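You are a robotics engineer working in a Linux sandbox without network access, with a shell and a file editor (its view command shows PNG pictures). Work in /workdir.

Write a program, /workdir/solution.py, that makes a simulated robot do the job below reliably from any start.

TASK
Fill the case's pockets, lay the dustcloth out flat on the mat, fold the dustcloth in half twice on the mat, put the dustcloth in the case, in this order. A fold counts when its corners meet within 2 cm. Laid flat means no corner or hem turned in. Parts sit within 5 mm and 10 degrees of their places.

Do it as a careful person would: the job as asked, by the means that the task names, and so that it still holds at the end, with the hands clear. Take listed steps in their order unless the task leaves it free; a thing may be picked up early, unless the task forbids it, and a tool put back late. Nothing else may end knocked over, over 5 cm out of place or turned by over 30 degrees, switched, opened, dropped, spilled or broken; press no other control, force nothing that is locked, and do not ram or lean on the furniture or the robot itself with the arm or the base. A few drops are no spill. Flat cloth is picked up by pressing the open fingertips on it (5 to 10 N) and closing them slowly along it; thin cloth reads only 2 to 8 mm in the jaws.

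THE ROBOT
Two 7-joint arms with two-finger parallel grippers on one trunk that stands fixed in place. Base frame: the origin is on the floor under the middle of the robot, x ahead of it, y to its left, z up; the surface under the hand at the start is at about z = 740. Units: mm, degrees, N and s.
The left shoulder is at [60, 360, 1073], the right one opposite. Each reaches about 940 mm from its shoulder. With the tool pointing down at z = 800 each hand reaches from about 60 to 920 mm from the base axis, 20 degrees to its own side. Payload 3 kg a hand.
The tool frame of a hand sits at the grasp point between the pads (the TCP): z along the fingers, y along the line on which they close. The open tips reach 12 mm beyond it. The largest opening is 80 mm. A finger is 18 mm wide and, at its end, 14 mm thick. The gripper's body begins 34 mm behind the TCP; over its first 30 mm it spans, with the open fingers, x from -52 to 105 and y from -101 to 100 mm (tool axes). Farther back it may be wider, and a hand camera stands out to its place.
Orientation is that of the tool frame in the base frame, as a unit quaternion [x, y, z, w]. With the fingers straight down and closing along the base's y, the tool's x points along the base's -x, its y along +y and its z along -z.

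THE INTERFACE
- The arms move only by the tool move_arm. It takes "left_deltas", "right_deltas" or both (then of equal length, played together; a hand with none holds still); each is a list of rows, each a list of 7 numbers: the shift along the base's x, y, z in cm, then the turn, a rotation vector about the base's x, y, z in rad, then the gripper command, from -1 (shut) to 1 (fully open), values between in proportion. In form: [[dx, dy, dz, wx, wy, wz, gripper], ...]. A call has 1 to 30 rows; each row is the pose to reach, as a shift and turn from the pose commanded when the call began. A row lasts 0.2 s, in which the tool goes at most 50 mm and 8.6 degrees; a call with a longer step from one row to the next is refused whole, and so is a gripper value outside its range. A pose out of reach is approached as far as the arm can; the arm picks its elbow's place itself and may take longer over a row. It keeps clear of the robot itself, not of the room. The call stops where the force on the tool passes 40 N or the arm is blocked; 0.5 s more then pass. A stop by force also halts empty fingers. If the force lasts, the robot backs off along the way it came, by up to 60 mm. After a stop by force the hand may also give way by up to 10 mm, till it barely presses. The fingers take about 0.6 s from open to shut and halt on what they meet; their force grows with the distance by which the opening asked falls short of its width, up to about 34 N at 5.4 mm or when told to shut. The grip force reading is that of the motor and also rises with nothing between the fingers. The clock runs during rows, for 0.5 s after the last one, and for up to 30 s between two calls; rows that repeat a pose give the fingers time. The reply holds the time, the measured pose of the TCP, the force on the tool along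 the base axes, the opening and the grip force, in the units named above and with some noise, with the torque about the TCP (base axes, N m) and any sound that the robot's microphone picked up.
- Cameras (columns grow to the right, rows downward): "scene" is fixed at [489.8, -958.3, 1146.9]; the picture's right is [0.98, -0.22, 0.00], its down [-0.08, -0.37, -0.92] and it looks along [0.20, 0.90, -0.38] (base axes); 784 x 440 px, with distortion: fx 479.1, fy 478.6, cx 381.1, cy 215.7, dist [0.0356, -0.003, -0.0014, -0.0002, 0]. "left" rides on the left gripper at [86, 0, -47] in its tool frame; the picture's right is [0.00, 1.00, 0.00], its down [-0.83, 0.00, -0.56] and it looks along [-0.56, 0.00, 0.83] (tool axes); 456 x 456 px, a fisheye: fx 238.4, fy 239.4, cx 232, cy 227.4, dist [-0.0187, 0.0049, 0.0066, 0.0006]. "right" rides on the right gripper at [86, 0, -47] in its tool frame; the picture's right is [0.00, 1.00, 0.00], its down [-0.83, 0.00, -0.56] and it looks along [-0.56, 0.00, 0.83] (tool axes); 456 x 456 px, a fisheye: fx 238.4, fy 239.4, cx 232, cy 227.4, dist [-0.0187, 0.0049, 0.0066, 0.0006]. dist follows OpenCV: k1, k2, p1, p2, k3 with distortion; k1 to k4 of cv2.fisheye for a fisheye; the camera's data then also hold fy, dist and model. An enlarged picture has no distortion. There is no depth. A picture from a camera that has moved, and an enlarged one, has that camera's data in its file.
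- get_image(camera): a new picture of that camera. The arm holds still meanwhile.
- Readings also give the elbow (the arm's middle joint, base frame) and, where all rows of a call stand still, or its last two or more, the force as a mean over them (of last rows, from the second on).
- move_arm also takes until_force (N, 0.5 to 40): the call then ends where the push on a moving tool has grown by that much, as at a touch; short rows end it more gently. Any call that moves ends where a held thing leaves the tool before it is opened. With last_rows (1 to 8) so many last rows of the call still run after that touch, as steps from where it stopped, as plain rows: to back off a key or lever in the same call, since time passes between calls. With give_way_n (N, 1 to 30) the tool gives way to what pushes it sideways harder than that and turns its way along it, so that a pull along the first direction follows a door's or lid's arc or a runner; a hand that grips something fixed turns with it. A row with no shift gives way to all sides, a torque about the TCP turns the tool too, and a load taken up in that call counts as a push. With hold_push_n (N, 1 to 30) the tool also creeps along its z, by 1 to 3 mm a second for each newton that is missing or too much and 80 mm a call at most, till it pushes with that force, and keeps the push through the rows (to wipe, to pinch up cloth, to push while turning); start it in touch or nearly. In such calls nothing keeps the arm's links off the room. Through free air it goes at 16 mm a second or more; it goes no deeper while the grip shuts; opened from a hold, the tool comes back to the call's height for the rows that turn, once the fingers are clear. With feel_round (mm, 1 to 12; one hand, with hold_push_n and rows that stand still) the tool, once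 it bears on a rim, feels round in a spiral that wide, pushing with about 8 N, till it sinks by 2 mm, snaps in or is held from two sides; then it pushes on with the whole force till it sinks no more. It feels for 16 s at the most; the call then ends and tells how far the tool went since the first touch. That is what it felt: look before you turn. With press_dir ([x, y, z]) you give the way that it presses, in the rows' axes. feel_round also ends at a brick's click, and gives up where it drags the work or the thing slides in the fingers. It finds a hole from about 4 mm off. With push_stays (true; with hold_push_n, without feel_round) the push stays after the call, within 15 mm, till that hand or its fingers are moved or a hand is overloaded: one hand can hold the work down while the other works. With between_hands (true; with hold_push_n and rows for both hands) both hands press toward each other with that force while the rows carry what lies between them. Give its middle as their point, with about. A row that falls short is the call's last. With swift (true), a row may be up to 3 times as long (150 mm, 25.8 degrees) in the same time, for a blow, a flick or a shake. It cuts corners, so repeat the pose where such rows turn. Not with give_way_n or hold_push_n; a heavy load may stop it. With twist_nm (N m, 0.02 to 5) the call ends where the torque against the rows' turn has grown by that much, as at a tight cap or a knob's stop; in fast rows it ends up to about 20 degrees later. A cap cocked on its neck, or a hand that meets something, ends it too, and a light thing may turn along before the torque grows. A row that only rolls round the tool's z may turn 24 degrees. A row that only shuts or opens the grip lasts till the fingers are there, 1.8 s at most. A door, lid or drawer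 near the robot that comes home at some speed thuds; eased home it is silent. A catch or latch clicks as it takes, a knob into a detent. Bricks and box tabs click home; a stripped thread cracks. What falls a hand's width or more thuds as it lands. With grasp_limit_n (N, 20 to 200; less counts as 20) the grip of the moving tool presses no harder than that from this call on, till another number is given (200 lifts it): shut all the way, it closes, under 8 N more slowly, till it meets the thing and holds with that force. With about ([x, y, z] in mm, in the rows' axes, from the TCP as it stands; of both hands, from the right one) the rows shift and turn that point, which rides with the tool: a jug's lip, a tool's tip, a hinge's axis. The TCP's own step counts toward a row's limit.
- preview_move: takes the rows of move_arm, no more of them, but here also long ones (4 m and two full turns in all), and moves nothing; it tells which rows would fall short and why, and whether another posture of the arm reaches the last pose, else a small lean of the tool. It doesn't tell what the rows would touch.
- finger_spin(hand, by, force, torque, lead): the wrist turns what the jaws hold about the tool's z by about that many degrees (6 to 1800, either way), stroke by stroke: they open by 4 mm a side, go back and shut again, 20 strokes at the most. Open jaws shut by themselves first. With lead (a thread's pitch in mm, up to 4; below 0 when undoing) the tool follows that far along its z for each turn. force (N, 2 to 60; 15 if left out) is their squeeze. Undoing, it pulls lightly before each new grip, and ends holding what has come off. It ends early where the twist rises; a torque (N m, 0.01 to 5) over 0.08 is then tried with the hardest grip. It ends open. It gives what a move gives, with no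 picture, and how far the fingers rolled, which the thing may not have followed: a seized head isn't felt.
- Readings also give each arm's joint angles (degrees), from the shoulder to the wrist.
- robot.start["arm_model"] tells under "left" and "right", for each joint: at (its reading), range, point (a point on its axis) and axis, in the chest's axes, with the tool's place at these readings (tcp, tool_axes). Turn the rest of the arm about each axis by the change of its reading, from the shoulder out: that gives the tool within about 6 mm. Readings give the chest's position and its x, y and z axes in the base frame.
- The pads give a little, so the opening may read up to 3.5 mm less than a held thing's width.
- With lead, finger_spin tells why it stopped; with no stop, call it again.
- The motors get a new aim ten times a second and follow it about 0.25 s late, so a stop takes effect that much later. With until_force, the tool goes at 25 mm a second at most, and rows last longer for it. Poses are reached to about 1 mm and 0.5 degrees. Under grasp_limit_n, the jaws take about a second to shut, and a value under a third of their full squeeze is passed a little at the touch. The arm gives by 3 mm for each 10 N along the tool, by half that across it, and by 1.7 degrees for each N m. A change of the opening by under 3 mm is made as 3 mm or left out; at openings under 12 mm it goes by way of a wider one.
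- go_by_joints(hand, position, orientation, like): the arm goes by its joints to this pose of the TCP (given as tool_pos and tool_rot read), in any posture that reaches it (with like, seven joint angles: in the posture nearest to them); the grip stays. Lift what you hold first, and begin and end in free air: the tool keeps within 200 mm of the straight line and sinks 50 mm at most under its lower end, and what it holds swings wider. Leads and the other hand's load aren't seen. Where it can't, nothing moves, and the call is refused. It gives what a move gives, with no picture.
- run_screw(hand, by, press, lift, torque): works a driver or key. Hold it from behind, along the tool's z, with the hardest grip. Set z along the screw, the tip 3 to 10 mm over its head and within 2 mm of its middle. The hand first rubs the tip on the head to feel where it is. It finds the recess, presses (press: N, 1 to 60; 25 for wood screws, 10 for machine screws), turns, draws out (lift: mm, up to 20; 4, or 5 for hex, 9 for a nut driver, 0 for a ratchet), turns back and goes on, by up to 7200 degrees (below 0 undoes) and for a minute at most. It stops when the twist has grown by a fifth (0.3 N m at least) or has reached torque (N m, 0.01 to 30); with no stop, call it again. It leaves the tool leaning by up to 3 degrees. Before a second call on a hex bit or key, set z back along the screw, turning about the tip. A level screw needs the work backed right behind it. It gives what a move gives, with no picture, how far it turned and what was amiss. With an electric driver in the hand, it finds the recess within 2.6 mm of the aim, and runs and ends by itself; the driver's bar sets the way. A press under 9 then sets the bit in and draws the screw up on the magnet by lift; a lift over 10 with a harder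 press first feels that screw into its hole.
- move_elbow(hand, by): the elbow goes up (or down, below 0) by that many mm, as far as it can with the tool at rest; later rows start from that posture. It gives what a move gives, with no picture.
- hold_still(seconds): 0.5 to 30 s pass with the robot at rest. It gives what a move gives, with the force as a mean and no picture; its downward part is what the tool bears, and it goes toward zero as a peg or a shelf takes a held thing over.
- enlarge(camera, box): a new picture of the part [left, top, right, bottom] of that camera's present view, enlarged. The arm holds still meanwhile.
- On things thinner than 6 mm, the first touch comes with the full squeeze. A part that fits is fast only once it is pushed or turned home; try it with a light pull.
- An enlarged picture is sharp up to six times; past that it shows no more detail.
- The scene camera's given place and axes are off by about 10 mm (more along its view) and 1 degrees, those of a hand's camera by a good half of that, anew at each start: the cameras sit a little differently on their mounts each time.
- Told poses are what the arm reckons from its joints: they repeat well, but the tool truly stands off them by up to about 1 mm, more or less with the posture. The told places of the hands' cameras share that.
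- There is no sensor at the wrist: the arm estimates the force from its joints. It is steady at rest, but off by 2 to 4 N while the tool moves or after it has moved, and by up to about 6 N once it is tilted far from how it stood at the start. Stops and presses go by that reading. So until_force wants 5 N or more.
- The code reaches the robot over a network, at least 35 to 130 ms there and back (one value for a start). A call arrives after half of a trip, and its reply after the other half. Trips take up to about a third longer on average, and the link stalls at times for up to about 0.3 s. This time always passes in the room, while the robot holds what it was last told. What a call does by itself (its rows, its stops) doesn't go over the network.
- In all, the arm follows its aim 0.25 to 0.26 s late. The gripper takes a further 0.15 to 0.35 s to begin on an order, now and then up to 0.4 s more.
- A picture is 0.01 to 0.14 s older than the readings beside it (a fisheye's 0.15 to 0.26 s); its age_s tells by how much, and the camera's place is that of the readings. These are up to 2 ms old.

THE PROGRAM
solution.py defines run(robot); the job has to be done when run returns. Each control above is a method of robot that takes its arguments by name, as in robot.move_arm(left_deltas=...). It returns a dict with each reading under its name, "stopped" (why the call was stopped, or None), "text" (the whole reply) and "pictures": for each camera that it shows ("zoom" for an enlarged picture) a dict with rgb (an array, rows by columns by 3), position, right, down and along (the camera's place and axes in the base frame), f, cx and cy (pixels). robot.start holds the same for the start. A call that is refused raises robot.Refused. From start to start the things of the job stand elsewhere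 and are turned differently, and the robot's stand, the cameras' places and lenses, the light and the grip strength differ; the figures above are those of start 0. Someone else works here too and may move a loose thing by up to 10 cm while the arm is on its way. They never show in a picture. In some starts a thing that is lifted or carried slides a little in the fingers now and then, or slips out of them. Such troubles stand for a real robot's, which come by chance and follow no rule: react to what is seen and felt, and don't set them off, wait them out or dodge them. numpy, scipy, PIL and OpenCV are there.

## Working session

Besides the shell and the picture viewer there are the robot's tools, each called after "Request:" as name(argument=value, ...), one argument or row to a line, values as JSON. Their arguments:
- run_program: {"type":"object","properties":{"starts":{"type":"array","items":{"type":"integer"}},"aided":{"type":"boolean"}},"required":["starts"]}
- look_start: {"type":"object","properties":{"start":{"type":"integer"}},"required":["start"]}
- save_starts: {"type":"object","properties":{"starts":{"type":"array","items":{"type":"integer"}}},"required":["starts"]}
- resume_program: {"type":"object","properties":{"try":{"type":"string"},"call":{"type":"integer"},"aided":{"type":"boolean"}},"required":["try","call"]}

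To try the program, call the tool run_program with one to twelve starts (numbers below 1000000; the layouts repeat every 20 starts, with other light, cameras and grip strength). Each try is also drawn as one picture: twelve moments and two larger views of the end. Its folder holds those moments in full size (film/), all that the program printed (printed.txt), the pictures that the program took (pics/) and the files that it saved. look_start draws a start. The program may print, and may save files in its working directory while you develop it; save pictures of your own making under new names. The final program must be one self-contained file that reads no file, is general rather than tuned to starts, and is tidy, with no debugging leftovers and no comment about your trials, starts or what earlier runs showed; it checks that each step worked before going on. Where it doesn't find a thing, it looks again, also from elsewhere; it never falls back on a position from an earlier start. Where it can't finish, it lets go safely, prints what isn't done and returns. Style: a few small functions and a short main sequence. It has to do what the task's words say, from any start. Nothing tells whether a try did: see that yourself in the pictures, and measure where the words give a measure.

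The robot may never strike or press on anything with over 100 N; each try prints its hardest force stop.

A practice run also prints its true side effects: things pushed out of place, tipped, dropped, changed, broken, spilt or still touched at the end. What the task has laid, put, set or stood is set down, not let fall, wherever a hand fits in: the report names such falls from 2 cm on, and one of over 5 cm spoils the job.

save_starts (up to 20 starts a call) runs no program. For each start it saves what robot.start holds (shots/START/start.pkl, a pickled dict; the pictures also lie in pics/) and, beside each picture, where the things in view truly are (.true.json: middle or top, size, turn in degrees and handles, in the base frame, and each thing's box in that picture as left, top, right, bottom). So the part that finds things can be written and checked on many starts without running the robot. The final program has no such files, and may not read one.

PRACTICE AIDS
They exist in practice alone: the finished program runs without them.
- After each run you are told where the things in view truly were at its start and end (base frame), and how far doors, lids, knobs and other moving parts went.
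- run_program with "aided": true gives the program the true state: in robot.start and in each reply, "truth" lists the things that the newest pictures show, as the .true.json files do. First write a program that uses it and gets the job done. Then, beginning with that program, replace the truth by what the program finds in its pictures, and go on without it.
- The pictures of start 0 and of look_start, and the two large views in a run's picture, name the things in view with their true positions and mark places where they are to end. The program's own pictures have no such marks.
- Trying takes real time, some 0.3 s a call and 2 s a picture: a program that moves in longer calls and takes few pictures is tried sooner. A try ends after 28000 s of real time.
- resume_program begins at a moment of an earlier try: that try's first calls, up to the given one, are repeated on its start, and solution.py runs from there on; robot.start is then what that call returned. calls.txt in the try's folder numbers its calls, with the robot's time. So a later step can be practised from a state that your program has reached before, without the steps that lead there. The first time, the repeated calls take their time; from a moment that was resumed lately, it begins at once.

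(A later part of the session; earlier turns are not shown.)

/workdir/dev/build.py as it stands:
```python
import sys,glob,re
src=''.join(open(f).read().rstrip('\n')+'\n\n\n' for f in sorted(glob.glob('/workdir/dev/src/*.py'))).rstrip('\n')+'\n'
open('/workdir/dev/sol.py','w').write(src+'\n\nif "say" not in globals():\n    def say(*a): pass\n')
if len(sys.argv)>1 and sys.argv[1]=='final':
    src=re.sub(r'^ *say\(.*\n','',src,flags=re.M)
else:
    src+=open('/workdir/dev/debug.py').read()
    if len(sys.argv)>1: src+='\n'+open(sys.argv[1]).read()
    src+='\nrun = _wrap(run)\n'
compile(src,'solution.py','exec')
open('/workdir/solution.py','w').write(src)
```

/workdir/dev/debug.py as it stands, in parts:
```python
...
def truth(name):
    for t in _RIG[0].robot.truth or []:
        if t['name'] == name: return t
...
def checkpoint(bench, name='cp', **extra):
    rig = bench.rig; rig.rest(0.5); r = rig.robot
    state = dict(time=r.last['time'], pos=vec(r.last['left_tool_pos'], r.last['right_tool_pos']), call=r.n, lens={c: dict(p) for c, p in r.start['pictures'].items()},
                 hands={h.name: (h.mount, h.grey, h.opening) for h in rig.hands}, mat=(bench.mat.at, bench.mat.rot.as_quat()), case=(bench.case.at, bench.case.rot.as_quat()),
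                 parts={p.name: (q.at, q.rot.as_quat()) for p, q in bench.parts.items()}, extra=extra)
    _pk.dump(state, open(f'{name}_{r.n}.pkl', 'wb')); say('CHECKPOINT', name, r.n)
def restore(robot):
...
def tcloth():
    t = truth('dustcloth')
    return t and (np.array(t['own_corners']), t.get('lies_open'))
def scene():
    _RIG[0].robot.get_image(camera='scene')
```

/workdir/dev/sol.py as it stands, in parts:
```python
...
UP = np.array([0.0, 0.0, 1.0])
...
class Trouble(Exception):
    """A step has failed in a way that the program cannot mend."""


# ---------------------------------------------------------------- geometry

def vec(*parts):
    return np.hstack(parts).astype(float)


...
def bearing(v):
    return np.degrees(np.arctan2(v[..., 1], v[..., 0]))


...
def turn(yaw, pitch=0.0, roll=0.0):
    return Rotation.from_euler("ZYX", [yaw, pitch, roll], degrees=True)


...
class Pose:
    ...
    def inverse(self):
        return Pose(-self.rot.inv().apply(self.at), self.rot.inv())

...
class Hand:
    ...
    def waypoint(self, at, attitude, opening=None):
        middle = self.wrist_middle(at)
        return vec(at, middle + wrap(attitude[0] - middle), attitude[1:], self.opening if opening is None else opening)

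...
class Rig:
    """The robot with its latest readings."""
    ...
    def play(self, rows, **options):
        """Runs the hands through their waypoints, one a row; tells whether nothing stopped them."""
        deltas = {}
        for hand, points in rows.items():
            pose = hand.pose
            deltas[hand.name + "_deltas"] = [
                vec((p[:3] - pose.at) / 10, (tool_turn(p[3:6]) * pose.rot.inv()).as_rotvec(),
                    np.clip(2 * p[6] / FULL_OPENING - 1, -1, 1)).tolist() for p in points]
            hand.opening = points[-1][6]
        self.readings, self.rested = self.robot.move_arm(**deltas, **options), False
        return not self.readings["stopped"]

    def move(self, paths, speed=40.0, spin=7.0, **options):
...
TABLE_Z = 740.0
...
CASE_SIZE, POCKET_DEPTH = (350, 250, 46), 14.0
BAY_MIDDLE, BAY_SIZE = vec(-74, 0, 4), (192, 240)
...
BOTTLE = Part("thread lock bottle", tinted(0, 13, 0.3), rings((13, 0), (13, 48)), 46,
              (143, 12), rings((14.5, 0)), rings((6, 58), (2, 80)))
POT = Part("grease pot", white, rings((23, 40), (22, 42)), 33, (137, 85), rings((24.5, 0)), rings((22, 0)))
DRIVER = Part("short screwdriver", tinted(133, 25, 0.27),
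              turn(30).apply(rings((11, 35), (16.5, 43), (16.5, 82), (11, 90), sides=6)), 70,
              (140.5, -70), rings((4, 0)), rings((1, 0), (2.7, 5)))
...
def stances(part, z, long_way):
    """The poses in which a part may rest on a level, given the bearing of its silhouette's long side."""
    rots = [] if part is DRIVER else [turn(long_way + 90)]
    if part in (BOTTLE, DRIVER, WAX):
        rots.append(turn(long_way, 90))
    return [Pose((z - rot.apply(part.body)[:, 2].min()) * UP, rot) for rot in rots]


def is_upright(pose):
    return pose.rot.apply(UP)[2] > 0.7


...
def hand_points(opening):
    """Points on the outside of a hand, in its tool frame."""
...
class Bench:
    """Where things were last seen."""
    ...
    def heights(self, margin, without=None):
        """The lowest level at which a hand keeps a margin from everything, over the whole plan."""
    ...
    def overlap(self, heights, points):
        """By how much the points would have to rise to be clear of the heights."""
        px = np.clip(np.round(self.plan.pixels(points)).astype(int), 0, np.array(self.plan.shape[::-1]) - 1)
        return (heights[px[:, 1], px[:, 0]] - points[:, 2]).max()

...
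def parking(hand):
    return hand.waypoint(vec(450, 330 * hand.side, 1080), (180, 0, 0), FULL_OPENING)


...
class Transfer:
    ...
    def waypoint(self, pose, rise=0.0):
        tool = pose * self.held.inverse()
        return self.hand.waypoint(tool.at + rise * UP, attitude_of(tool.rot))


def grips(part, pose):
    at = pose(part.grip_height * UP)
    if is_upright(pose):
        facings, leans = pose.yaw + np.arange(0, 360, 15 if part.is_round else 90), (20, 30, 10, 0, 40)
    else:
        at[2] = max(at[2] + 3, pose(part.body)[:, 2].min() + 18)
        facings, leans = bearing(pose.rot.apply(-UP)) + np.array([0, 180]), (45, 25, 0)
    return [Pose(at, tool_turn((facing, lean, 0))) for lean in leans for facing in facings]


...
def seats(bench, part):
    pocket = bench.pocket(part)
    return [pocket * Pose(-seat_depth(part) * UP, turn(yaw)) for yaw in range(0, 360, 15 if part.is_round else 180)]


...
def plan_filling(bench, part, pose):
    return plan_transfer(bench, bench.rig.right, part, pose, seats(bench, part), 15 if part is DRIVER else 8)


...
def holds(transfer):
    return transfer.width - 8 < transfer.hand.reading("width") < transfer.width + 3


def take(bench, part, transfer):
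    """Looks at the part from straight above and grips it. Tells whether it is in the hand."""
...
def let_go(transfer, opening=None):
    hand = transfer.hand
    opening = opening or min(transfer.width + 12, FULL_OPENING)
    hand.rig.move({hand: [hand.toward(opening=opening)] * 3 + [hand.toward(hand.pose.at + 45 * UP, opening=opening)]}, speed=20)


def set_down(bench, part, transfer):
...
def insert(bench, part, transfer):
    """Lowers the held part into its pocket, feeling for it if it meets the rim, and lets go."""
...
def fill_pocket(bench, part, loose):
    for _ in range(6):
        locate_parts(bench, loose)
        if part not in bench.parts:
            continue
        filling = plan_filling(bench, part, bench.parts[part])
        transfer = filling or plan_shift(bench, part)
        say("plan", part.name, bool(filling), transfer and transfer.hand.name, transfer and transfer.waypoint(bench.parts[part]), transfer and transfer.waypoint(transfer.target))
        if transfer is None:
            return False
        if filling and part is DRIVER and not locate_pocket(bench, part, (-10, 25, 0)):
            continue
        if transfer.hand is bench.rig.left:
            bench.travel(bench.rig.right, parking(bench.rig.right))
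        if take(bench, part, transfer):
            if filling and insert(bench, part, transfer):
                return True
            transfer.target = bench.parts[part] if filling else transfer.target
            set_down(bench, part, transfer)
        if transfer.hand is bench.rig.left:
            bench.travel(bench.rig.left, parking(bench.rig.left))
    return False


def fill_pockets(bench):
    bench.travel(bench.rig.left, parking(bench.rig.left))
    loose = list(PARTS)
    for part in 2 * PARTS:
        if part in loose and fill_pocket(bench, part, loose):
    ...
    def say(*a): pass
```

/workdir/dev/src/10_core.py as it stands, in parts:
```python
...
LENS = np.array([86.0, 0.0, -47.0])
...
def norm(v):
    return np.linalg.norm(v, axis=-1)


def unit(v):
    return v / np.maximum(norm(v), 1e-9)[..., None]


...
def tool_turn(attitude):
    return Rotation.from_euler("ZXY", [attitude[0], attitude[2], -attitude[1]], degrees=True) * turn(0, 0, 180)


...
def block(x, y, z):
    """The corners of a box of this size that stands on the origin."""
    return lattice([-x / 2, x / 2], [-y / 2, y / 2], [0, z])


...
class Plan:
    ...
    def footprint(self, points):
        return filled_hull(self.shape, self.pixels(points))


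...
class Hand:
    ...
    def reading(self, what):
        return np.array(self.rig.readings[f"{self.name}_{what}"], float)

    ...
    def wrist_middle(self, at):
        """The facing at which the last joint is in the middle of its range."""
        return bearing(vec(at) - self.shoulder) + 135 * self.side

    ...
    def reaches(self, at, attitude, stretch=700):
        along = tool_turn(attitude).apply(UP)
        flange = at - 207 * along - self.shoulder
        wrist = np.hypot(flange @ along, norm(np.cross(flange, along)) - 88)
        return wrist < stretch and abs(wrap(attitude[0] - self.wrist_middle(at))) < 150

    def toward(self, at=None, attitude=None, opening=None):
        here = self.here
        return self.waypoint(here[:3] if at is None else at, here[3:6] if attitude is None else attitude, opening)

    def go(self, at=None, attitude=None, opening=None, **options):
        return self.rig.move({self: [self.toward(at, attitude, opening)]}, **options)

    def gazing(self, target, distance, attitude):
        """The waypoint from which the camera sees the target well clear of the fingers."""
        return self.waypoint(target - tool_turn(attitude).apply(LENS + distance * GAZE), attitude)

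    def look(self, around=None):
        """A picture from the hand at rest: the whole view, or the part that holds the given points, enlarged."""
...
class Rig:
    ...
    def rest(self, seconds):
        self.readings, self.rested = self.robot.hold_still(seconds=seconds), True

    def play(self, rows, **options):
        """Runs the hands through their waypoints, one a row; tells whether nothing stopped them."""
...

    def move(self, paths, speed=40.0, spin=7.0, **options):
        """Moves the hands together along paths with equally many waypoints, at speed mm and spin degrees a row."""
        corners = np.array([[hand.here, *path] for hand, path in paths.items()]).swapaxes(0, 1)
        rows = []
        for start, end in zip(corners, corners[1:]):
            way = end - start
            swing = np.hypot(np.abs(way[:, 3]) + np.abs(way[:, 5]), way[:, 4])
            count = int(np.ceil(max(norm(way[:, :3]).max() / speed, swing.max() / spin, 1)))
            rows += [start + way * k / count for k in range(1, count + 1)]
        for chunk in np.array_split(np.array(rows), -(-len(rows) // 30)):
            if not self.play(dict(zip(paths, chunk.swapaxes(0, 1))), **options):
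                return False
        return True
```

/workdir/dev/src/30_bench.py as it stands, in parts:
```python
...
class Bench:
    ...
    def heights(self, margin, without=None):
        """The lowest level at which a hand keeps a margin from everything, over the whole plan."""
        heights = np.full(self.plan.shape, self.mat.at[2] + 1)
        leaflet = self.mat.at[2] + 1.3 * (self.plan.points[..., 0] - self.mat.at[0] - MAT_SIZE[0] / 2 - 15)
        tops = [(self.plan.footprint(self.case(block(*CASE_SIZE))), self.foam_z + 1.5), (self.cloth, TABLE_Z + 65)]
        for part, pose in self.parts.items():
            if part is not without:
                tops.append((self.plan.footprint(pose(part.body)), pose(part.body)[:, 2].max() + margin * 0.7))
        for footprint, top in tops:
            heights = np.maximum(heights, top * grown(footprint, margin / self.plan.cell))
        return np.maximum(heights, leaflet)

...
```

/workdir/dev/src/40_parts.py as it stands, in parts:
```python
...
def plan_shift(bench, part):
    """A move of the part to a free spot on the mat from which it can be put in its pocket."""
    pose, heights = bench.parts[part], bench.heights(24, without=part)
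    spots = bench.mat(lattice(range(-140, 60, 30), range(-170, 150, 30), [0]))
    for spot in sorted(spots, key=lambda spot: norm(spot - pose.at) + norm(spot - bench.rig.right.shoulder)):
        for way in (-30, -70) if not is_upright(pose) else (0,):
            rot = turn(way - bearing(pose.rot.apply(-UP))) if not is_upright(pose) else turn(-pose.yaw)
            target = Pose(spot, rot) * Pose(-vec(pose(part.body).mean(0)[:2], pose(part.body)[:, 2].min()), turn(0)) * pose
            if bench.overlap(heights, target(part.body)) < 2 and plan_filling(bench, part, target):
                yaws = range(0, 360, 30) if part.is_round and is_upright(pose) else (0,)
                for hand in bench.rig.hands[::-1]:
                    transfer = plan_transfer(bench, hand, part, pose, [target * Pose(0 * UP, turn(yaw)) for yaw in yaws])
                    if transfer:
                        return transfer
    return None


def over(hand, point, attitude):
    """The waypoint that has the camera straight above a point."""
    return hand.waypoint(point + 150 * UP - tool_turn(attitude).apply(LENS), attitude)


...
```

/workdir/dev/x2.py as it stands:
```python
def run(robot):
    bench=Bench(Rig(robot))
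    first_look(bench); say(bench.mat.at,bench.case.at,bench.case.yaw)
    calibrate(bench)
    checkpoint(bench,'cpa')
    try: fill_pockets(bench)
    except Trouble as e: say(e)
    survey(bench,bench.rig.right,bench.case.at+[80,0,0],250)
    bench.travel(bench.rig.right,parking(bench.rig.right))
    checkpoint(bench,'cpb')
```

```bash
cd /workdir && grep -v "find" runs/010_start5/log.txt | cut -c1-200 | sed -n 3,70p; sed -n 50,56p runs/010_start5/calls.txt
```

```text
[38 t40.0] CHECKPOINT cpa 38
[45 t53.2] plan thread lock bottle True right [816.2 -60.1 788.   10.   20.   -0.   80. ] [ 885.5 -395.5  818.   -15.    20.    -0.    80. ]
[48 t56.8] take thread lock bottle [815.5 -60.7 742. ] [814.0, -59.0, 782.0] [815.5 -60.7 788.   10.   20.   -0.   80. ]
[52 t62.2] gripped 24.7 25.9 [0.  0.4 0.3] [-2.5  0.8 -0.4]
   [stop] 55 stopped in row 6 (right hand): the held thing left the tool; the commanded pose is now the measured one
[57 t66.3] pocket thread lock bottle 3 0.1 [ 895.3 -396.4  786. ] 5.0 expected [ 885.5 -395.5  786. ]
[60 t69.6] pocket thread lock bottle 3 0.1 [ 895.4 -399.4  786. ] 5.0 expected [ 895.3 -396.4  786. ]
[69 t81.5] plan thread lock bottle True right [ 817.4 -131.1  788.   -50.    20.    -0.    37.9] [ 895.4 -399.4  818.   -15.    20.    -0.    37.9]
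[72 t85.3] take thread lock bottle [ 815.9 -130.5  742. ] [815.0, -129.0, 782.0] [ 815.9 -130.5  788.   -50.    20.    -0.    37.9]
[76 t92.4] gripped 24.6 25.9 [-0.4  0.4  0.5] [-1.7  0.6  0.1]
[81 t97.1] pocket thread lock bottle 3 0.1 [ 895.3 -399.6  786. ] -5.0 expected [ 895.4 -399.4  786. ]
[87 t102.8] insert thread lock bottle depth 11.5 aimed 14.0 [0.5 0.3 2.5] [-2.1  0.3  3. ] [ 894.7 -399.5  818.5  -15.4   20.    -0.     0. ]
[94 t112.5] plan grease pot True right [ 825.6 -180.8  775.     5.    20.    -0.    37.9] [ 889.3 -326.6  805.   -30.    20.    -0.    37.9]
[97 t116.4] take grease pot [ 825.4 -182.1  742. ] [825.0, -181.0, 763.0] [ 825.4 -182.1  775.     5.    20.    -0.    37.9]
[101 t123.2] gripped 43.9 46.0 [-0.   0.5 -0.1] [-2.5  0.6  0.2]
[106 t127.8] pocket grease pot 3 0.2 [ 889.  -327.2  772. ] -5.0 expected [ 889.3 -326.6  786. ]
[112 t133.5] insert grease pot depth 13.6 aimed 14.0 [ 0.1 -0.3  0.4] [-1.1 -0.9 -0.6] [ 889.  -327.2  804.9  -30.    20.     0.2    0. ]
[119 t142.7] plan short screwdriver False None None None
[125 t152.8] plan bit box True right [765.3  38.2 767.  -14.5  20.   -0.   58. ] [ 814.  -483.7  797.   -90.    20.    -0.    58. ]
[128 t156.1] take bit box [765.2  36.9 742. ] [764.0, 38.0, 756.0] [765.2  36.9 767.  -15.1  20.   -0.   58. ]
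[132 t162.0] gripped 33.5 34.0 [0.3 0.3 0.1] [-0.5 -0.7 -0.9]
   [stop] 135 stopped in row 6 (right hand): the held thing left the tool; the commanded pose is now the measured one
[137 t165.6] pocket bit box 0 inf None None expected [ 814.  -483.7  786. ]
[143 t173.7] pocket bit box 3 0.4 [ 813.8 -482.8  786. ] 0.1 expected [ 814.5 -484.   786. ]
   [stop] 148 stopped in row 17 (right hand): the force on the tool passed its limit at 40 N (the readings are from after th
[155 t190.4] plan bit box True right [763.6  31.5 767.  -16.4  20.    0.   46. ] [ 813.8 -482.8  797.   -89.9   20.    -0.    46. ]
[158 t193.8] take bit box [763.   30.7 742. ] [762.0, 31.0, 756.0] [763.   30.7 767.  -16.9  20.   -0.   46. ]
[162 t199.7] gripped 33.5 34.0 [-0. -0.  0.] [-1.2 -0.3  0. ]
[167 t205.6] pocket bit box 3 0.4 [ 813.6 -482.6  786. ] 0.1 expected [ 813.8 -482.8  786. ]
   [stop] 173 stopped in row 1 (right hand): the force on the tool changed by as much as was asked; the commanded pose now l
[173 t211.1] insert bit box depth -2.1 aimed 9.1 [ 0.2 -0.2 11.2] [-0.6  0.4 -0.5] [ 813.6 -482.5  801.9  -89.8   20.2   -0.     0. ]
   [stop] 174 stopped in row 2 (right hand): it sank and bears again, or is held from two sides; the commanded pose is now t
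[174 t216.7] felt [-1.6 -2.3 -1.8] time: 216.7
left_tool_pos: [450.1, 329.8, 1080.0]
left_tool_rot: [-0.001, 1.0, -0.001, -0.002]
left_contact_force: [0.8, 0.7, -2.0]
left_mean force: [1.22, 1.08, -2.21]
left_ft_torque: [0.02, 0.06, 0.
[179 t224.2] plan wax stick True right [651.3  56.9 792.   20.   20.   -0.   46. ] [ 813.4 -405.1  822.   -14.9   20.    -0.    46. ]
[182 t227.7] take wax stick [651.3  55.  742. ] [650.0, 56.0, 773.0] [651.3  55.  792.   20.   20.   -0.   46. ]
[186 t234.6] gripped 19.8 20.9 [ 0.1 -0.1 -0.1] [-2.4  0.7  0. ]
[191 t240.5] pocket wax stick 3 0.2 [ 813.1 -405.4  786. ] 5.0 expected [ 813.4 -405.1  786. ]
[197 t246.1] insert wax stick depth 13.6 aimed 14.0 [ 0.1 -0.3  0.4] [-0.8 -0.1  0.2] [ 813.1 -405.4  821.9  -15.    20.     0.1    0. ]
[201 t252.6] plan tape roll True right [ 740.1 -115.7  765.     4.3    0.    -0.    32.9] [ 812.9 -332.9  795.  -224.9   -0.    -0.    32.9]
[204 t255.9] take tape roll [ 739.6 -116.9  742. ] [739.0, -116.0, 754.0] [ 739.6 -116.9  765.     4.3    0.    -0.    32.9]
[208 t262.0] gripped 52.6 53.8 [ 0.8 -0.3 -0.8] [ 0.1 -0.8  0.2]
   [stop] 211 stopped in row 6 (right hand): the held thing left the tool; the commanded pose is now the measured one
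[213 t265.9] pocket tape roll 3 0.2 [ 813.5 -329.9  786. ] 5.0 expected [ 812.9 -332.9  786. ]
[227 t293.3] plan tape roll True right [ 740.4 -107.7  765.   -50.    20.    -0.    65.8] [ 813.5 -329.9  795.   -29.9   20.     0.    65.8]
[230 t297.0] take tape roll [ 739.1 -108.5  742. ] [739.0, -108.0, 754.0] [ 739.1 -108.5  765.   -50.    20.    -0.    65.8]
[234 t303.1] gripped 52.6 54.0 [ 0.2  0.5 -0.3] [-0.4  0.3 -0.3]
[239 t307.6] pocket tape roll 3 0.1 [ 812.8 -333.2  786. ] 5.0 expected [ 813.5 -329.9  786. ]
[245 t313.1] insert tape roll depth 7.6 aimed 6.7 [-0.1 -0.  -0.9] [-0.4 -0.2 -1.5] [ 812.5 -333.1  802.   -30.1   20.3    0.2    0. ]
[249 t319.1] plan short screwdriver False None None None
[249 t319.1] not in its pocket: short screwdriver
[254 t341.4] CHECKPOINT cpb 254
real 258 cpu 28
50 59.9 s move_arm
51 60.7 s move_arm
52 62.2 s move_arm
53 63.3 s hold_still
54 63.4 s get_image
55 65.2 s move_arm
56 66.3 s hold_still
```

View /workdir/runs/010_start5/film.png

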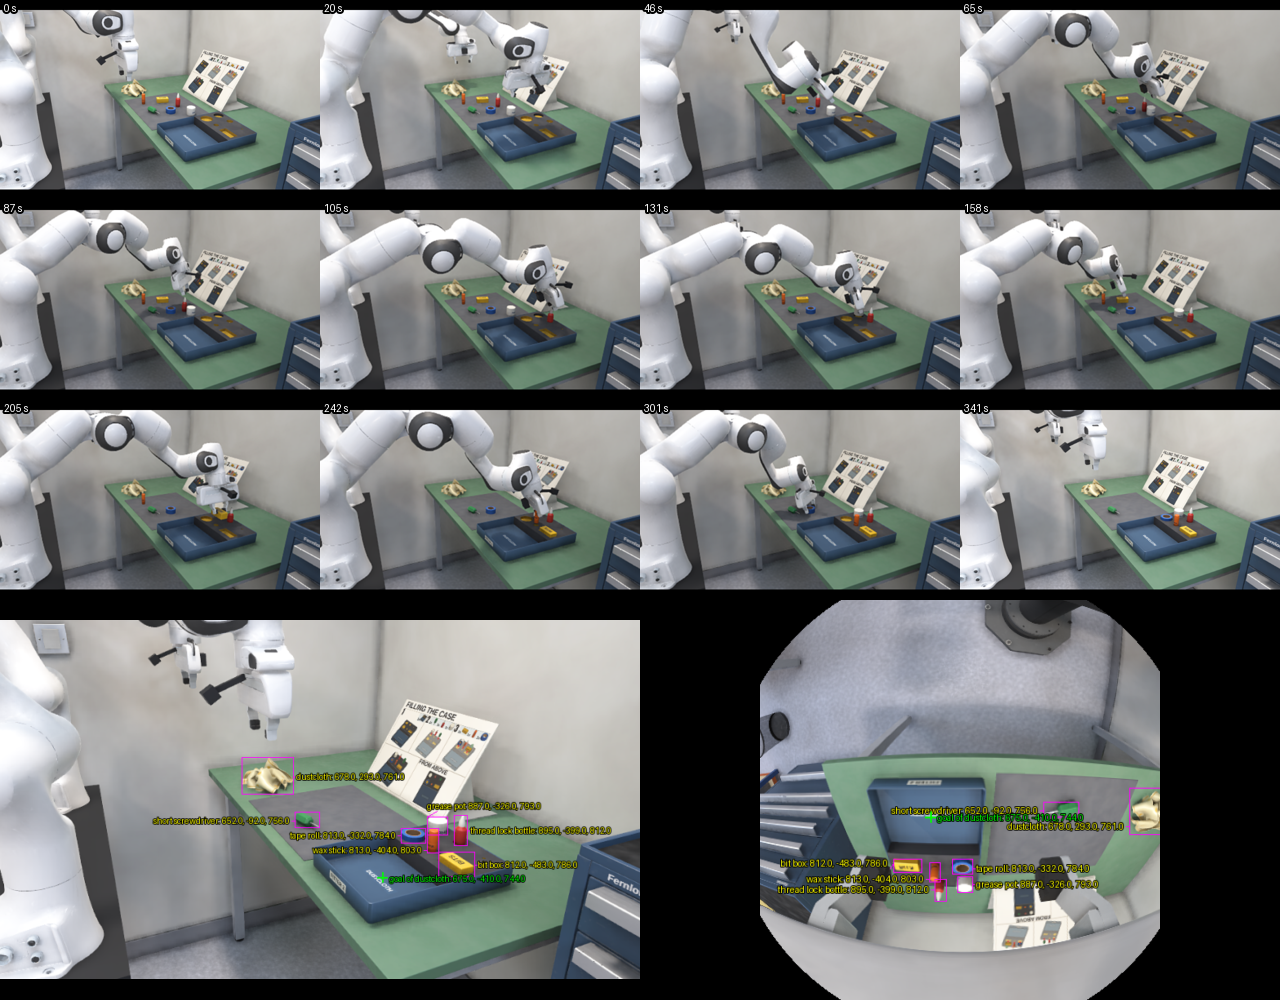

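```bash
cd /workdir && python3 - <<'E'
p='dev/src/10_core.py'; s=open(p).read()
s=s.replace('''    """A step has failed in a way that the program cannot mend."""
''','''    """A step has failed in a way that the program cannot mend."""


class Mishap(Exception):
    """Something has slipped or was not where it seemed, so that the step has to be taken up anew."""
''')
s=s.replace('''        """Runs the hands through their waypoints, one a row; tells whether nothing stopped them."""''','''        """Runs the hands through their waypoints, one a row; tells whether they got through without the touch asked for."""''')
s=s.replace('''        return not self.readings["stopped"]
''','''        stop = self.readings["stopped"]
        if stop and ("left the tool" in stop or "its limit" in stop or not options.keys() & {"until_force", "feel_round"}):
            raise Mishap(stop)
        return not stop
''')
open(p,'w').write(s)
p='dev/src/40_parts.py'; s=open(p).read()
s=s.replace("np.array([0, 180]), (45, 25, 0)","np.array([0, 180]), (45, -20, 25, 0)")
s=s.replace('''        if take(bench, part, transfer):
            if filling and insert(bench, part, transfer):
                return True
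            transfer.target = bench.parts[part] if filling else transfer.target
            set_down(bench, part, transfer)
''','''        try:
            if take(bench, part, transfer):
                if filling and insert(bench, part, transfer):
                    return True
                transfer.target = bench.parts[part] if filling else transfer.target
                set_down(bench, part, transfer)
        except Mishap as mishap:
            say("mishap", mishap)
            if holds(transfer):
                transfer.target = bench.parts[part]
                set_down(bench, part, transfer)
            else:
                let_go(transfer)
''')
open(p,'w').write(s)
E
python3 dev/build.py dev/x2.py; cat > /tmp/t.py <<'E'
import sys,pickle; sys.path.insert(0,'/workdir/dev')
from sol import *
import sol
np.set_printoptions(suppress=True,precision=1,linewidth=200)
class R: 
    start={'chest position':[0,0,1073]}
for dy in (0,100):
  for yaw in (-30,-50,-70,-92,60,150):
    b=Bench(Rig(R())); b.mat=Pose(vec(745,-50+dy,742),turn(0)); b.case=Pose(vec(750,-410+dy,740),turn(0))
    for p in (BOTTLE,POT): b.parts[p]=seats(b,p)[0]
    pose=Pose(vec(680,-60+dy,742),turn(yaw+180-90))*stances(DRIVER,0,90)[0]
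    b.parts[DRIVER]=pose
    t=plan_filling(b,DRIVER,pose)
    print(dy,round(bearing(pose.rot.apply(-UP))), t and (t.waypoint(pose),t.waypoint(t.target), round(b.overlap(b.heights(6,DRIVER),(t.target*t.held.inverse())(hand_points(45))),1)))
E
python3 /tmp/t.py
```

```text
0 -30 (array([ 619.4,  -25. ,  760. , -210. ,  -20. ,   -0. ,   80. ]), array([ 886.8, -480. ,  821. ,    0. ,   70. ,    0. ,   80. ]), np.float64(13.5))
0 -50 (array([ 635. ,   -6.4,  760. , -230. ,  -20. ,   -0. ,   80. ]), array([ 886.8, -480. ,  821. ,    0. ,   70. ,    0. ,   80. ]), np.float64(13.5))
0 -70 (array([ 656.1,    5.8,  760. , -250. ,  -20. ,   -0. ,   80. ]), array([ 886.8, -480. ,  821. ,   -0. ,   70. ,    0. ,   80. ]), np.float64(13.5))
0 -92 None
0 60 (array([ 645. , -120.6,  760. , -120. ,  -20. ,   -0. ,   80. ]), array([ 886.8, -480. ,  821. ,    0. ,   70. ,    0. ,   80. ]), np.float64(13.5))
0 150 (array([740.6, -95. , 760. , -30. , -20. ,  -0. ,  80. ]), array([ 886.8, -480. ,  821. ,    0. ,   70. ,    0. ,   80. ]), np.float64(13.5))
100 -30 (array([619.4,  75. , 760. , -30. ,  45. ,   0. ,  80. ]), array([ 888.6, -383.2,  821. , -120. ,  -45. ,   -0. ,   80. ]), np.float64(-8.0))
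100 -50 (array([635. ,  93.6, 760. , -50. ,  45. ,   0. ,  80. ]), array([ 888.6, -383.2,  821. , -120. ,  -45. ,    0. ,   80. ]), np.float64(-8.0))
100 -70 None
100 -92 None
100 60 (array([ 645. ,  -20.6,  760. , -120. ,  -20. ,   -0. ,   80. ]), array([ 886.8, -380. ,  821. ,    0. ,   70. ,    0. ,   80. ]), np.float64(13.5))
100 150 None
```

```bash
cd /workdir && python3 - <<'E'
p='dev/src/30_bench.py'; s=open(p).read()
s=s.replace('''        tops = [(self.plan.footprint(self.case(block(*CASE_SIZE))), self.foam_z + 1.5), (self.cloth, TABLE_Z + 65)]
''','''        case, bay = (self.plan.footprint(self.case(box)) for box in (block(*CASE_SIZE), block(*BAY_SIZE, 0) + BAY_MIDDLE))
        tops = [(case, self.case(BAY_MIDDLE)[2] + 1), (case & ~bay, self.foam_z + 1.5), (self.cloth, TABLE_Z + 65)]
''')
open(p,'w').write(s)
p='dev/src/10_core.py'; s=open(p).read()
s=s.replace("self.wrist_middle(at))) < 150","self.wrist_middle(at))) < 155")
open(p,'w').write(s)
p='dev/src/40_parts.py'; s=open(p).read()
s=s.replace("for way in (-30, -70) if not is_upright(pose) else (0,):","for way in (-30, -140, 170) if not is_upright(pose) else (0,):")
open(p,'w').write(s)
E
python3 dev/build.py dev/x2.py; python3 /tmp/t.py
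```

```text
0 -30 (array([ 619.4,  -25. ,  760. , -210. ,  -20. ,   -0. ,   80. ]), array([ 886.8, -480. ,  821. ,    0. ,   70. ,    0. ,   80. ]), np.float64(3.4))
0 -50 (array([ 635. ,   -6.4,  760. , -230. ,  -20. ,   -0. ,   80. ]), array([ 886.8, -480. ,  821. ,    0. ,   70. ,    0. ,   80. ]), np.float64(3.4))
0 -70 (array([ 656.1,    5.8,  760. , -250. ,  -20. ,   -0. ,   80. ]), array([ 886.8, -480. ,  821. ,   -0. ,   70. ,    0. ,   80. ]), np.float64(3.4))
0 -92 None
0 60 (array([ 645. , -120.6,  760. , -120. ,  -20. ,   -0. ,   80. ]), array([ 886.8, -480. ,  821. ,    0. ,   70. ,    0. ,   80. ]), np.float64(3.4))
0 150 (array([740.6, -95. , 760. , -30. , -20. ,  -0. ,  80. ]), array([ 886.8, -480. ,  821. ,    0. ,   70. ,    0. ,   80. ]), np.float64(3.4))
100 -30 (array([619.4,  75. , 760. , -30. ,  45. ,   0. ,  80. ]), array([ 888.6, -383.2,  821. , -120. ,  -45. ,   -0. ,   80. ]), np.float64(-8.0))
100 -50 (array([635. ,  93.6, 760. , -50. ,  45. ,   0. ,  80. ]), array([ 888.6, -383.2,  821. , -120. ,  -45. ,    0. ,   80. ]), np.float64(-8.0))
100 -70 None
100 -92 None
100 60 (array([ 645. ,  -20.6,  760. , -120. ,  -20. ,   -0. ,   80. ]), array([ 886.8, -380. ,  821. ,    0. ,   70. ,    0. ,   80. ]), np.float64(3.4))
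100 150 None
```

Request:
run_program(
  starts=[0,4,6,11],
  aided=true,
)

```text
start 0: the program crashed; ended at 592 s after 384 calls; force stops 0; side effects: kit bits is still touched; picture: runs/011_start0/film.png
truly, at the start (base frame, mm): grease pot middle [825.0, -180.0, 763.0], turned -66.0 degrees; thread lock bottle middle [665.0, -59.0, 782.0], turned 81.0 degrees; tape roll middle [706.0, 16.0, 754.0], turned 122.0 degrees; wax stick middle [729.0, -178.0, 773.0], turned 35.0 degrees; bit box middle [864.0, -99.0, 756.0], turned 4.0 degrees; short screwdriver middle [653.0, -189.0, 756.0], turned -157.0 degrees; dustcloth middle [688.0, 324.0, 758.0], its own corners [[596.0, 329.0, 741.0], [684.0, 242.0, 741.0], [751.0, 237.0, 741.0], [733.0, 454.0, 741.0]], 28% lying open; mat top [745.0, -50.0, 742.0], turned -90.0 degrees; case top [676.0, -410.0, 744.0], turned -90.0 degrees; blue kit case middle [750.0, -410.0, 763.0], turned -90.0 degrees
truly, at the end (base frame, mm): grease pot middle [888.0, -326.0, 793.0], turned -119.0 degrees; thread lock bottle middle [895.0, -399.0, 812.0], turned 56.0 degrees; tape roll middle [813.0, -333.0, 784.0], turned 74.0 degrees; wax stick middle [814.0, -404.0, 803.0], turned 25.0 degrees; bit box middle [818.0, -338.0, 868.0], turned -126.0 degrees; short screwdriver middle [653.0, -189.0, 756.0], turned -157.0 degrees; dustcloth middle [688.0, 324.0, 758.0], its own corners [[596.0, 329.0, 741.0], [684.0, 242.0, 741.0], [751.0, 237.0, 741.0], [733.0, 454.0, 741.0]], 28% lying open; mat top [745.0, -50.0, 742.0], turned -90.0 degrees; case top [676.0, -410.0, 744.0], turned -90.0 degrees; blue kit case middle [750.0, -410.0, 763.0], turned -90.0 degrees; leaflet middle [1107.0, -102.0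, 873.0], turned -91.0 degrees
Traceback (most recent call last):
  File "solution.py", line 902, in run
    try: fn(rec)
         ~~^^^^^
  File "solution.py", line 938, in run
    try: fill_pockets(bench)
         ~~~~~~~~~~~~^^^^^^^
  File "solution.py", line 859, in fill_pockets
    if part in loose and fill_pocket(bench, part, loose):
                         ~~~~~~~~~~~^^^^^^^^^^^^^^^^^^^^
  File "solution.py", line 839, in fill_pocket
    if filling and insert(bench, part, transfer):
                   ~~~~~~^^^^^^^^^^^^^^^^^^^^^^^
  File "solution.py", line 797, in insert
    if part is not DRIVER and not locate_pocket(bench, part, transfer.waypoint(transfer.target)[3:6], load):
                                  ~~~~~~~~~~~~~^^^^^^^^^^^^^^^^^^^^^^^^^^^^^^^^^^^^^^^^^^^^^^^^^^^^^^^^^^^^
  File "solution.py", line 735, in locate_pocket
    bench.travel(hand, over(hand, expected.at, attitude), load, without=part if len(load) else None)
    ~~~~~~~~~~~~^^^^^^^^^^^^^^^^^^^^^^^^^^^^^^^^^^^^^^^^^^^^^^^^^^^^^^^^^^^^^^^^^^^^^^^^^^^^^^^^^^^^
  File "solution.py", line 572, in travel
    return self.rig.move({hand: [start, end, goal]})
           ~~~~~~~~~~~~~^^^^^^^^^^^^^^^^^^^^^^^^^^^^
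  File "solution.py", line 327, in move
    if not self.play(dict(zip(paths, chunk.swapaxes(0, 1))), **options):
           ~~~~~~~~~^^^^^^^^^^^^^^^^^^^^^^^^^^^^^^^^^^^^^^^^^^^^^^^^^^^
  File "solution.py", line 311, in play
    self.readings, self.rested = self.robot.move_arm(**deltas, **options), False
                                 ~~~~~~~~~~~~~~~~~~~^^^^^^^^^^^^^^^^^^^^^
  File "solution.py", line 875, in g
    r = f(**k); s.n += 1
Refused: row 1 steps farther than a row can; nothing moved

start 4: the program ran to its end; ended at 245 s after 185 calls; force stops 0; side effects: none; picture: runs/011_start4/film.png
truly, at the start (base frame, mm): grease pot middle [625.0, 47.0, 763.0], turned 94.0 degrees; thread lock bottle middle [718.0, 119.0, 782.0], turned 86.0 degrees; tape roll middle [808.0, -160.0, 754.0], turned -58.0 degrees; wax stick middle [802.0, 55.0, 773.0], turned -166.0 degrees; bit box middle [664.0, -173.0, 756.0], turned 96.0 degrees; short screwdriver middle [761.0, -34.0, 756.0], turned -142.0 degrees; dustcloth middle [804.0, 258.0, 764.0], its own corners [[733.0, 298.0, 741.0], [778.0, 188.0, 740.0], [819.0, 167.0, 741.0], [877.0, 369.0, 743.0]], 24% lying open; mat top [745.0, -50.0, 742.0], turned -90.0 degrees; case top [676.0, -410.0, 744.0], turned -90.0 degrees
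truly, at the end (base frame, mm): grease pot middle [888.0, -325.0, 793.0], turned 45.0 degrees; thread lock bottle middle [894.0, -399.0, 812.0], turned 52.0 degrees; tape roll middle [814.0, -332.0, 784.0], turned -87.0 degrees; wax stick middle [814.0, -404.0, 803.0], turned 169.0 degrees; bit box middle [812.0, -482.0, 786.0], turned 90.0 degrees; short screwdriver middle [891.0, -480.0, 794.0], turned 135.0 degrees; dustcloth middle [804.0, 258.0, 764.0], its own corners [[733.0, 298.0, 741.0], [778.0, 188.0, 740.0], [819.0, 167.0, 741.0], [877.0, 369.0, 743.0]], 24% lying open; mat top [745.0, -50.0, 742.0], turned -90.0 degrees; case top [676.0, -410.0, 744.0], turned -90.0 degrees

start 6: the program ran to its end; ended at 355 s after 223 calls; force stops 0; side effects: none; picture: runs/011_start6/film.png
truly, at the start (base frame, mm): grease pot middle [594.0, -171.0, 763.0], turned 162.0 degrees; thread lock bottle middle [871.0, -150.0, 782.0], turned -91.0 degrees; tape roll middle [693.0, 76.0, 754.0], turned 87.0 degrees; wax stick middle [816.0, -7.0, 773.0], turned 95.0 degrees; bit box middle [779.0, -149.0, 756.0], turned -94.0 degrees; short screwdriver middle [686.0, -51.0, 756.0], turned -143.0 degrees; dustcloth middle [698.0, 323.0, 762.0], its own corners [[623.0, 350.0, 741.0], [699.0, 256.0, 742.0], [743.0, 237.0, 741.0], [730.0, 416.0, 741.0]], 20% lying open; mat top [745.0, -50.0, 742.0], turned -90.0 degrees; case top [676.0, -410.0, 744.0], turned -90.0 degrees; blue kit case middle [750.0, -410.0, 763.0], turned -90.0 degrees
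truly, at the end (base frame, mm): grease pot middle [888.0, -327.0, 793.0], turned 133.0 degrees; thread lock bottle middle [895.0, -399.0, 812.0], turned -100.0 degrees; tape roll middle [814.0, -334.0, 784.0], turned 43.0 degrees; wax stick middle [814.0, -404.0, 803.0], turned 75.0 degrees; bit box middle [814.0, -484.0, 786.0], turned -90.0 degrees; short screwdriver middle [686.0, -51.0, 756.0], turned -143.0 degrees; dustcloth middle [698.0, 323.0, 762.0], its own corners [[623.0, 350.0, 741.0], [699.0, 256.0, 742.0], [743.0, 237.0, 741.0], [730.0, 416.0, 741.0]], 20% lying open; mat top [745.0, -50.0, 742.0], turned -90.0 degrees; case top [676.0, -410.0, 744.0], turned -90.0 degrees

start 11: the program crashed; ended at 147 s after 106 calls; force stops 0; side effects: none; picture: runs/011_start11/film.png
truly, at the start (base frame, mm): grease pot middle [776.0, 33.0, 763.0], turned 27.0 degrees; thread lock bottle middle [861.0, 14.0, 782.0], turned -142.0 degrees; tape roll middle [741.0, 109.0, 754.0], turned -172.0 degrees; wax stick middle [812.0, 191.0, 773.0], turned 12.0 degrees; bit box middle [784.0, -101.0, 756.0], turned 19.0 degrees; short screwdriver middle [687.0, 9.0, 756.0], turned -172.0 degrees; dustcloth middle [796.0, 403.0, 764.0], its own corners [[728.0, 447.0, 741.0], [775.0, 338.0, 742.0], [814.0, 303.0, 741.0], [883.0, 503.0, 743.0]], 24% lying open; mat top [745.0, 50.0, 742.0], turned -90.0 degrees; case top [676.0, -310.0, 744.0], turned -90.0 degrees; blue kit case middle [750.0, -310.0, 763.0], turned -90.0 degrees
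truly, at the end (base frame, mm): grease pot middle [889.0, -227.0, 793.0], turned 33.0 degrees; thread lock bottle middle [861.0, 14.0, 782.0], turned -142.0 degrees; tape roll middle [741.0, 109.0, 754.0], turned -172.0 degrees; wax stick middle [812.0, 191.0, 773.0], turned 12.0 degrees; bit box middle [784.0, -101.0, 756.0], turned 19.0 degrees; short screwdriver middle [890.0, -381.0, 794.0], turned 150.0 degrees; dustcloth middle [796.0, 403.0, 764.0], its own corners [[728.0, 447.0, 741.0], [775.0, 338.0, 742.0], [814.0, 303.0, 741.0], [883.0, 503.0, 743.0]], 24% lying open; mat top [745.0, 50.0, 742.0], turned -90.0 degrees; case top [676.0, -310.0, 744.0], turned -90.0 degrees; blue kit case middle [750.0, -310.0, 763.0], turned -90.0 degrees; leaflet middle [1063.0, -38.0, 873.0], turned -84.0 degrees
Traceback (most recent call last):
  File "solution.py", line 902, in run
    try: fn(rec)
         ~~^^^^^
  File "solution.py", line 938, in run
    try: fill_pockets(bench)
         ~~~~~~~~~~~~^^^^^^^
  File "solution.py", line 859, in fill_pockets
    if part in loose and fill_pocket(bench, part, loose):
                         ~~~~~~~~~~~^^^^^^^^^^^^^^^^^^^^
  File "solution.py", line 838, in fill_pocket
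    if take(bench, part, transfer):
       ~~~~^^^^^^^^^^^^^^^^^^^^^^^
  File "solution.py", line 755, in take
    bench.travel(hand, over(hand, pose(part.shape.mean(0)), transfer.waypoint(pose)[3:6]))
    ~~~~~~~~~~~~^^^^^^^^^^^^^^^^^^^^^^^^^^^^^^^^^^^^^^^^^^^^^^^^^^^^^^^^^^^^^^^^^^^^^^^^^^
  File "solution.py", line 572, in travel
    return self.rig.move({hand: [start, end, goal]})
           ~~~~~~~~~~~~~^^^^^^^^^^^^^^^^^^^^^^^^^^^^
  File "solution.py", line 327, in move
    if not self.play(dict(zip(paths, chunk.swapaxes(0, 1))), **options):
           ~~~~~~~~~^^^^^^^^^^^^^^^^^^^^^^^^^^^^^^^^^^^^^^^^^^^^^^^^^^^
  File "solution.py", line 311, in play
    self.readings, self.rested = self.robot.move_arm(**deltas, **options), False
                                 ~~~~~~~~~~~~~~~~~~~^^^^^^^^^^^^^^^^^^^^^
  File "solution.py", line 875, in g
    r = f(**k); s.n += 1
Refused: row 1 steps farther than a row can; nothing moved
```

```bash
cd /workdir && for s in 11 6; do grep -v "find" runs/011_start$s/log.txt | cut -c1-210 | sed -n 4,42p | grep -v -E "pocket|gripped|take"; echo; done; grep -E "stop|text" runs/011_start0/log.txt | cut -c1-230 | head -12
```

```text
[42 t51.5] plan thread lock bottle False None None None
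[45 t59.2] plan grease pot True right [775.1  31.7 775.   -5.5  20.   -0.   80. ] [ 882.  -227.5  805.     0.    20.    -0.    80. ]
[63 t79.6] insert grease pot depth 13.6 aimed 14.0 [0.2 0.4 0.4] [ 0.  -0.1 -0.4] [ 886.9 -226.7  804.5    0.4   19.8   -0.1    0. ]
[67 t85.8] plan short screwdriver False right [682.8  33.4 760.  -83.   -0.   -0.   58. ] [619.5 -34.8 760.  -30.   -0.   -0.   58. ]
   [stop] 78 stopped in row 1 (right hand): the force on the tool changed by as much as was asked; the commanded pose now l
[82 t107.6] plan short screwdriver True right [618.8 -35.6 760.  -27.8  45.   -0.   45. ] [ 889.1 -384.9  821.  -120.   -45.    -0.    45. ]
[100 t134.5] insert short screwdriver depth 35.6 aimed 35.0 [-0.5 -0.4 -0.6] [-0.4  1.6  3.5] [ 888.1 -385.4  821.1 -120.1  -44.9    0.2    0. ]
[104 t142.3] plan bit box True right [ 784.1 -102.3  767.  -251.6   20.    -0.    45. ] [ 812.1 -382.6  797.    -0.    20.    -0.    45. ]
   [text] 105 ['right hand out of reach, approached as far as the arm can: row 19 (row 19: the arm is stretched; short by 9.0 mm and 7.0 degrees)']
real 112 cpu 17

[42 t50.8] plan thread lock bottle True right [ 871.7 -151.2  788.    -5.    20.    -0.    80. ] [ 887.8 -393.   818.   -14.    20.    -0.    80. ]
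[60 t70.4] insert thread lock bottle depth 13.8 aimed 14.0 [-0.1 -0.5  0.2] [-0.2  0.2 -0.6] [ 892.8 -398.6  817.8  -14.3   20.2    0.2    0. ]
[64 t76.9] plan grease pot True right [ 592.7 -171.6  775.     0.    20.    -0.    38. ] [ 886.  -325.7  805.   -29.    20.    -0.    38. ]
[82 t97.7] insert grease pot depth 14.2 aimed 14.0 [-0.6  0.1 -0.2] [ 0.2 -0.1 -1.2] [ 886.4 -325.6  805.5  -28.6   20.3   -0.2    0. ]
[86 t104.0] plan short screwdriver True right [ 669.8  -30.1  760.  -234.1  -20.    -0.    57.8] [ 889.5 -480.9  821.     1.    70.    -0.    57.8]
[97 t127.8] plan short screwdriver True right [ 670.   -30.   760.  -233.4  -20.    -0.    57.8] [ 886.6 -480.7  821.     1.    70.     0.    57.8]
[108 t151.3] plan short screwdriver True right [ 670.4  -30.3  760.  -233.3  -20.    -0.    57.8] [ 886.4 -480.8  821.     1.    70.    -0.    57.8]
[119 t175.3] plan short screwdriver True right [ 670.1  -30.   760.  -233.8  -20.    -0.    57.8] [ 886.6 -480.8  821.     1.    70.    -0.    57.8]
[130 t199.1] plan short screwdriver True right [ 670.1  -30.6  760.  -232.2  -20.    -0.    57.8] [ 886.5 -481.   821.     1.    70.     0.    57.8]
[141 t222.7] plan short screwdriver True right [ 670.1  -30.1  760.  -232.4  -20.    -0.    57.8] [ 886.6 -480.9  821.     1.    70.     0.    57.8]
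[152 t246.6] plan bit box True right [ 778.9 -149.7  767.    -4.9   20.    -0.    57.8] [ 811.8 -483.7  797.     1.    20.    -0.    57.8]
[170 t267.5] insert bit box depth 9.1 aimed 9.1 [-0.2 -0.2  0. ] [ 0.4  0.  -1.8] [ 812.1 -483.   802.1   -0.    20.     0.2    0. ]
[174 t274.2] plan wax stick True right [815.9  -6.2 792.    5.   20.   -0.   80. ] [ 812.2 -405.4  822.   -14.9   20.    -0.    80. ]
[192 t293.5] insert wax stick depth 13.6 aimed 14.0 [0.3 0.4 0.4] [ 0.7 -0.1 -1.7] [ 811.8 -404.7  822.4  -14.7   20.1    0.1    0. ]
[196 t300.0] plan tape roll True right [691.8  76.5 765.   20.   20.   -0.   33. ] [ 812.2 -332.4  795.   -29.9   20.    -0.    33. ]
[214 t320.8] insert tape roll depth 7.0 aimed 7.1 [ 0.2 -1.   0.1] [ 0.3  1.  -0.3] [ 812.2 -332.8  801.9  -29.8   19.9   -0.     0. ]
[218 t327.0] plan short screwdriver False None None None

   [text] 383 ['right hand out of reach, approached as far as the arm can: row 22 (row 22: the arm is stretched; short by 5.0 mm and 3.0 degrees)']
```

```bash
cd /workdir && python3 - <<'E'
p='dev/src/10_core.py'; s=open(p).read()
a=s.index('    def move(self, paths')
s=s[:a]+'''    def move(self, paths, speed=40.0, spin=7.0, **options):
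        """Moves the hands together along paths with equally many waypoints, at speed mm and spin degrees a row."""
        def rows_between(start, end):
            way = end - start
            swing = np.hypot(np.abs(way[:, 3]) + np.abs(way[:, 5]), way[:, 4])
            count = int(np.ceil(max(norm(way[:, :3]).max() / speed, swing.max() / spin, 1)))
            return [start + way * k / count for k in range(1, count + 1)]

        corners = np.array(list(paths.values())).swapaxes(0, 1)
        rows = [corners[0]] + [row for leg in zip(corners, corners[1:]) for row in rows_between(*leg)]
        while rows:
            rows[:1] = rows_between(np.array([hand.here for hand in paths]), rows[0])
            if not self.play(dict(zip(paths, np.swapaxes(rows[:30], 0, 1))), **options):
                return False
            del rows[:30]
        return True
'''
open(p,'w').write(s)
p='dev/src/40_parts.py'; s=open(p).read()
s=s.replace('''    return hand.waypoint(point + 150 * UP - tool_turn(attitude).apply(LENS), attitude)
''','''    attitude = attitude[0], max(attitude[1], 10), 0
    return hand.waypoint(point + 150 * UP - tool_turn(attitude).apply(LENS), attitude)
''')
open(p,'w').write(s)
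E
cat > dev/x3.py <<'E'
def pinch(hand, point, attitude, opening=30, push=7, rows=10):
    rig=hand.rig
    tip=tool_turn(attitude).apply([0,0,12])
    at=point-vec(tip[:2],0)+UP*(12+9*abs(np.sin(np.radians(attitude[1]))))
    rig.move({hand:[hand.waypoint(vec(at[:2],max(hand.pose.at[2],at[2]+60)),attitude,opening),hand.waypoint(at+20*UP,attitude,opening)]})
    hand.go(at-12*UP,attitude,until_force=6)
    say('touch',hand.pose.at,hand.reading('contact_force'))
    rig.play({hand:[hand.toward(opening=o) for o in np.linspace(opening,0,rows)]+[hand.toward(opening=0)]*2},hold_push_n=push,press_dir=[0,0,-1])
    say('pinched',hand.pose.at,hand.reading('width'),hand.reading('contact_force'))
def run(robot):
    bench=restore(robot); rig=bench.rig; L,R=rig.hands
    rig.move({L:[L.gazing(vec(800,260,742),280,(10,20,0))]}); v=L.look(); L.look(vec(800,260,742)+block(260,260,60)); say(tcloth())
    c=tcloth()[0][0]; mid=vec(truth('dustcloth')['centre']); d=unit(vec((mid-c)[:2],0))
    pinch(L,c+18*d,(bearing(d),0,0),26)
    L.look()
    rig.move({L:[L.toward(L.pose.at+100*UP),L.toward(vec(650,150,1230),(0,0,0))]},speed=25)
    rig.move({R:[R.waypoint(vec(560,-150,1000),(90,100,0))]})
    rig.rest(1.5); R.look(); say(tcloth(),L.reading('width')); scene()
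    for f in (60,120):
        L.go(attitude=(f,0,0)); rig.rest(1.0); R.look(); say(tcloth())
    L.go(attitude=(90,0,0))
    rig.move({R:[parking(R)]})
    rig.move({L:[L.toward(vec(700,-200,1180)),L.toward(vec(700,-200,1150)),L.toward(vec(700,220,790))]},speed=25)
    rig.move({R:[R.gazing(vec(700,0,742),380,(0,15,0))]}); R.look(); say(tcloth()); scene()
    checkpoint(bench,'cpx')
E
python3 dev/build.py dev/x3.py; grep CHECK runs/011_start4/log.txt
```

```text
[38 t41.7] CHECKPOINT cpa 38
[185 t244.8] CHECKPOINT cpb 185
```

Request:
resume_program(
  try="runs/011_start4",
  call=185,
  aided=true,
)

```text
start 4: the program ran to its end; ended at 304 s after 29 calls; force stops 0; side effects: dust cloth is still touched; picture: runs/012_start4/film.png
truly, at the start (base frame, mm): grease pot middle [625.0, 47.0, 763.0], turned 94.0 degrees; thread lock bottle middle [718.0, 119.0, 782.0], turned 86.0 degrees; tape roll middle [808.0, -160.0, 754.0], turned -58.0 degrees; wax stick middle [802.0, 55.0, 773.0], turned -166.0 degrees; bit box middle [664.0, -173.0, 756.0], turned 96.0 degrees; short screwdriver middle [761.0, -34.0, 756.0], turned -142.0 degrees; dustcloth middle [804.0, 258.0, 764.0], its own corners [[733.0, 298.0, 741.0], [778.0, 188.0, 740.0], [819.0, 167.0, 741.0], [877.0, 369.0, 743.0]], 24% lying open; mat top [745.0, -50.0, 742.0], turned -90.0 degrees; case top [676.0, -410.0, 744.0], turned -90.0 degrees
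truly, at the end (base frame, mm): grease pot middle [888.0, -325.0, 793.0], turned 45.0 degrees; thread lock bottle middle [894.0, -399.0, 812.0], turned 52.0 degrees; tape roll middle [814.0, -332.0, 784.0], turned -87.0 degrees; wax stick middle [814.0, -404.0, 803.0], turned 169.0 degrees; bit box middle [812.0, -482.0, 786.0], turned 90.0 degrees; short screwdriver middle [891.0, -480.0, 794.0], turned 135.0 degrees; dustcloth middle [694.0, 151.0, 761.0], its own corners [[703.0, 200.0, 778.0], [734.0, 52.0, 744.0], [690.0, 67.0, 743.0], [615.0, 145.0, 743.0]], 23% lying open; mat top [745.0, -50.0, 742.0], turned -90.0 degrees; case top [676.0, -410.0, 744.0], turned -90.0 degrees
truly, parts that move: bottom left fixings cabinet drawer slides from 0 (shut) to 125 (open) mm: 0 at the start, 0 to 0 on the way, 0 at the end
```

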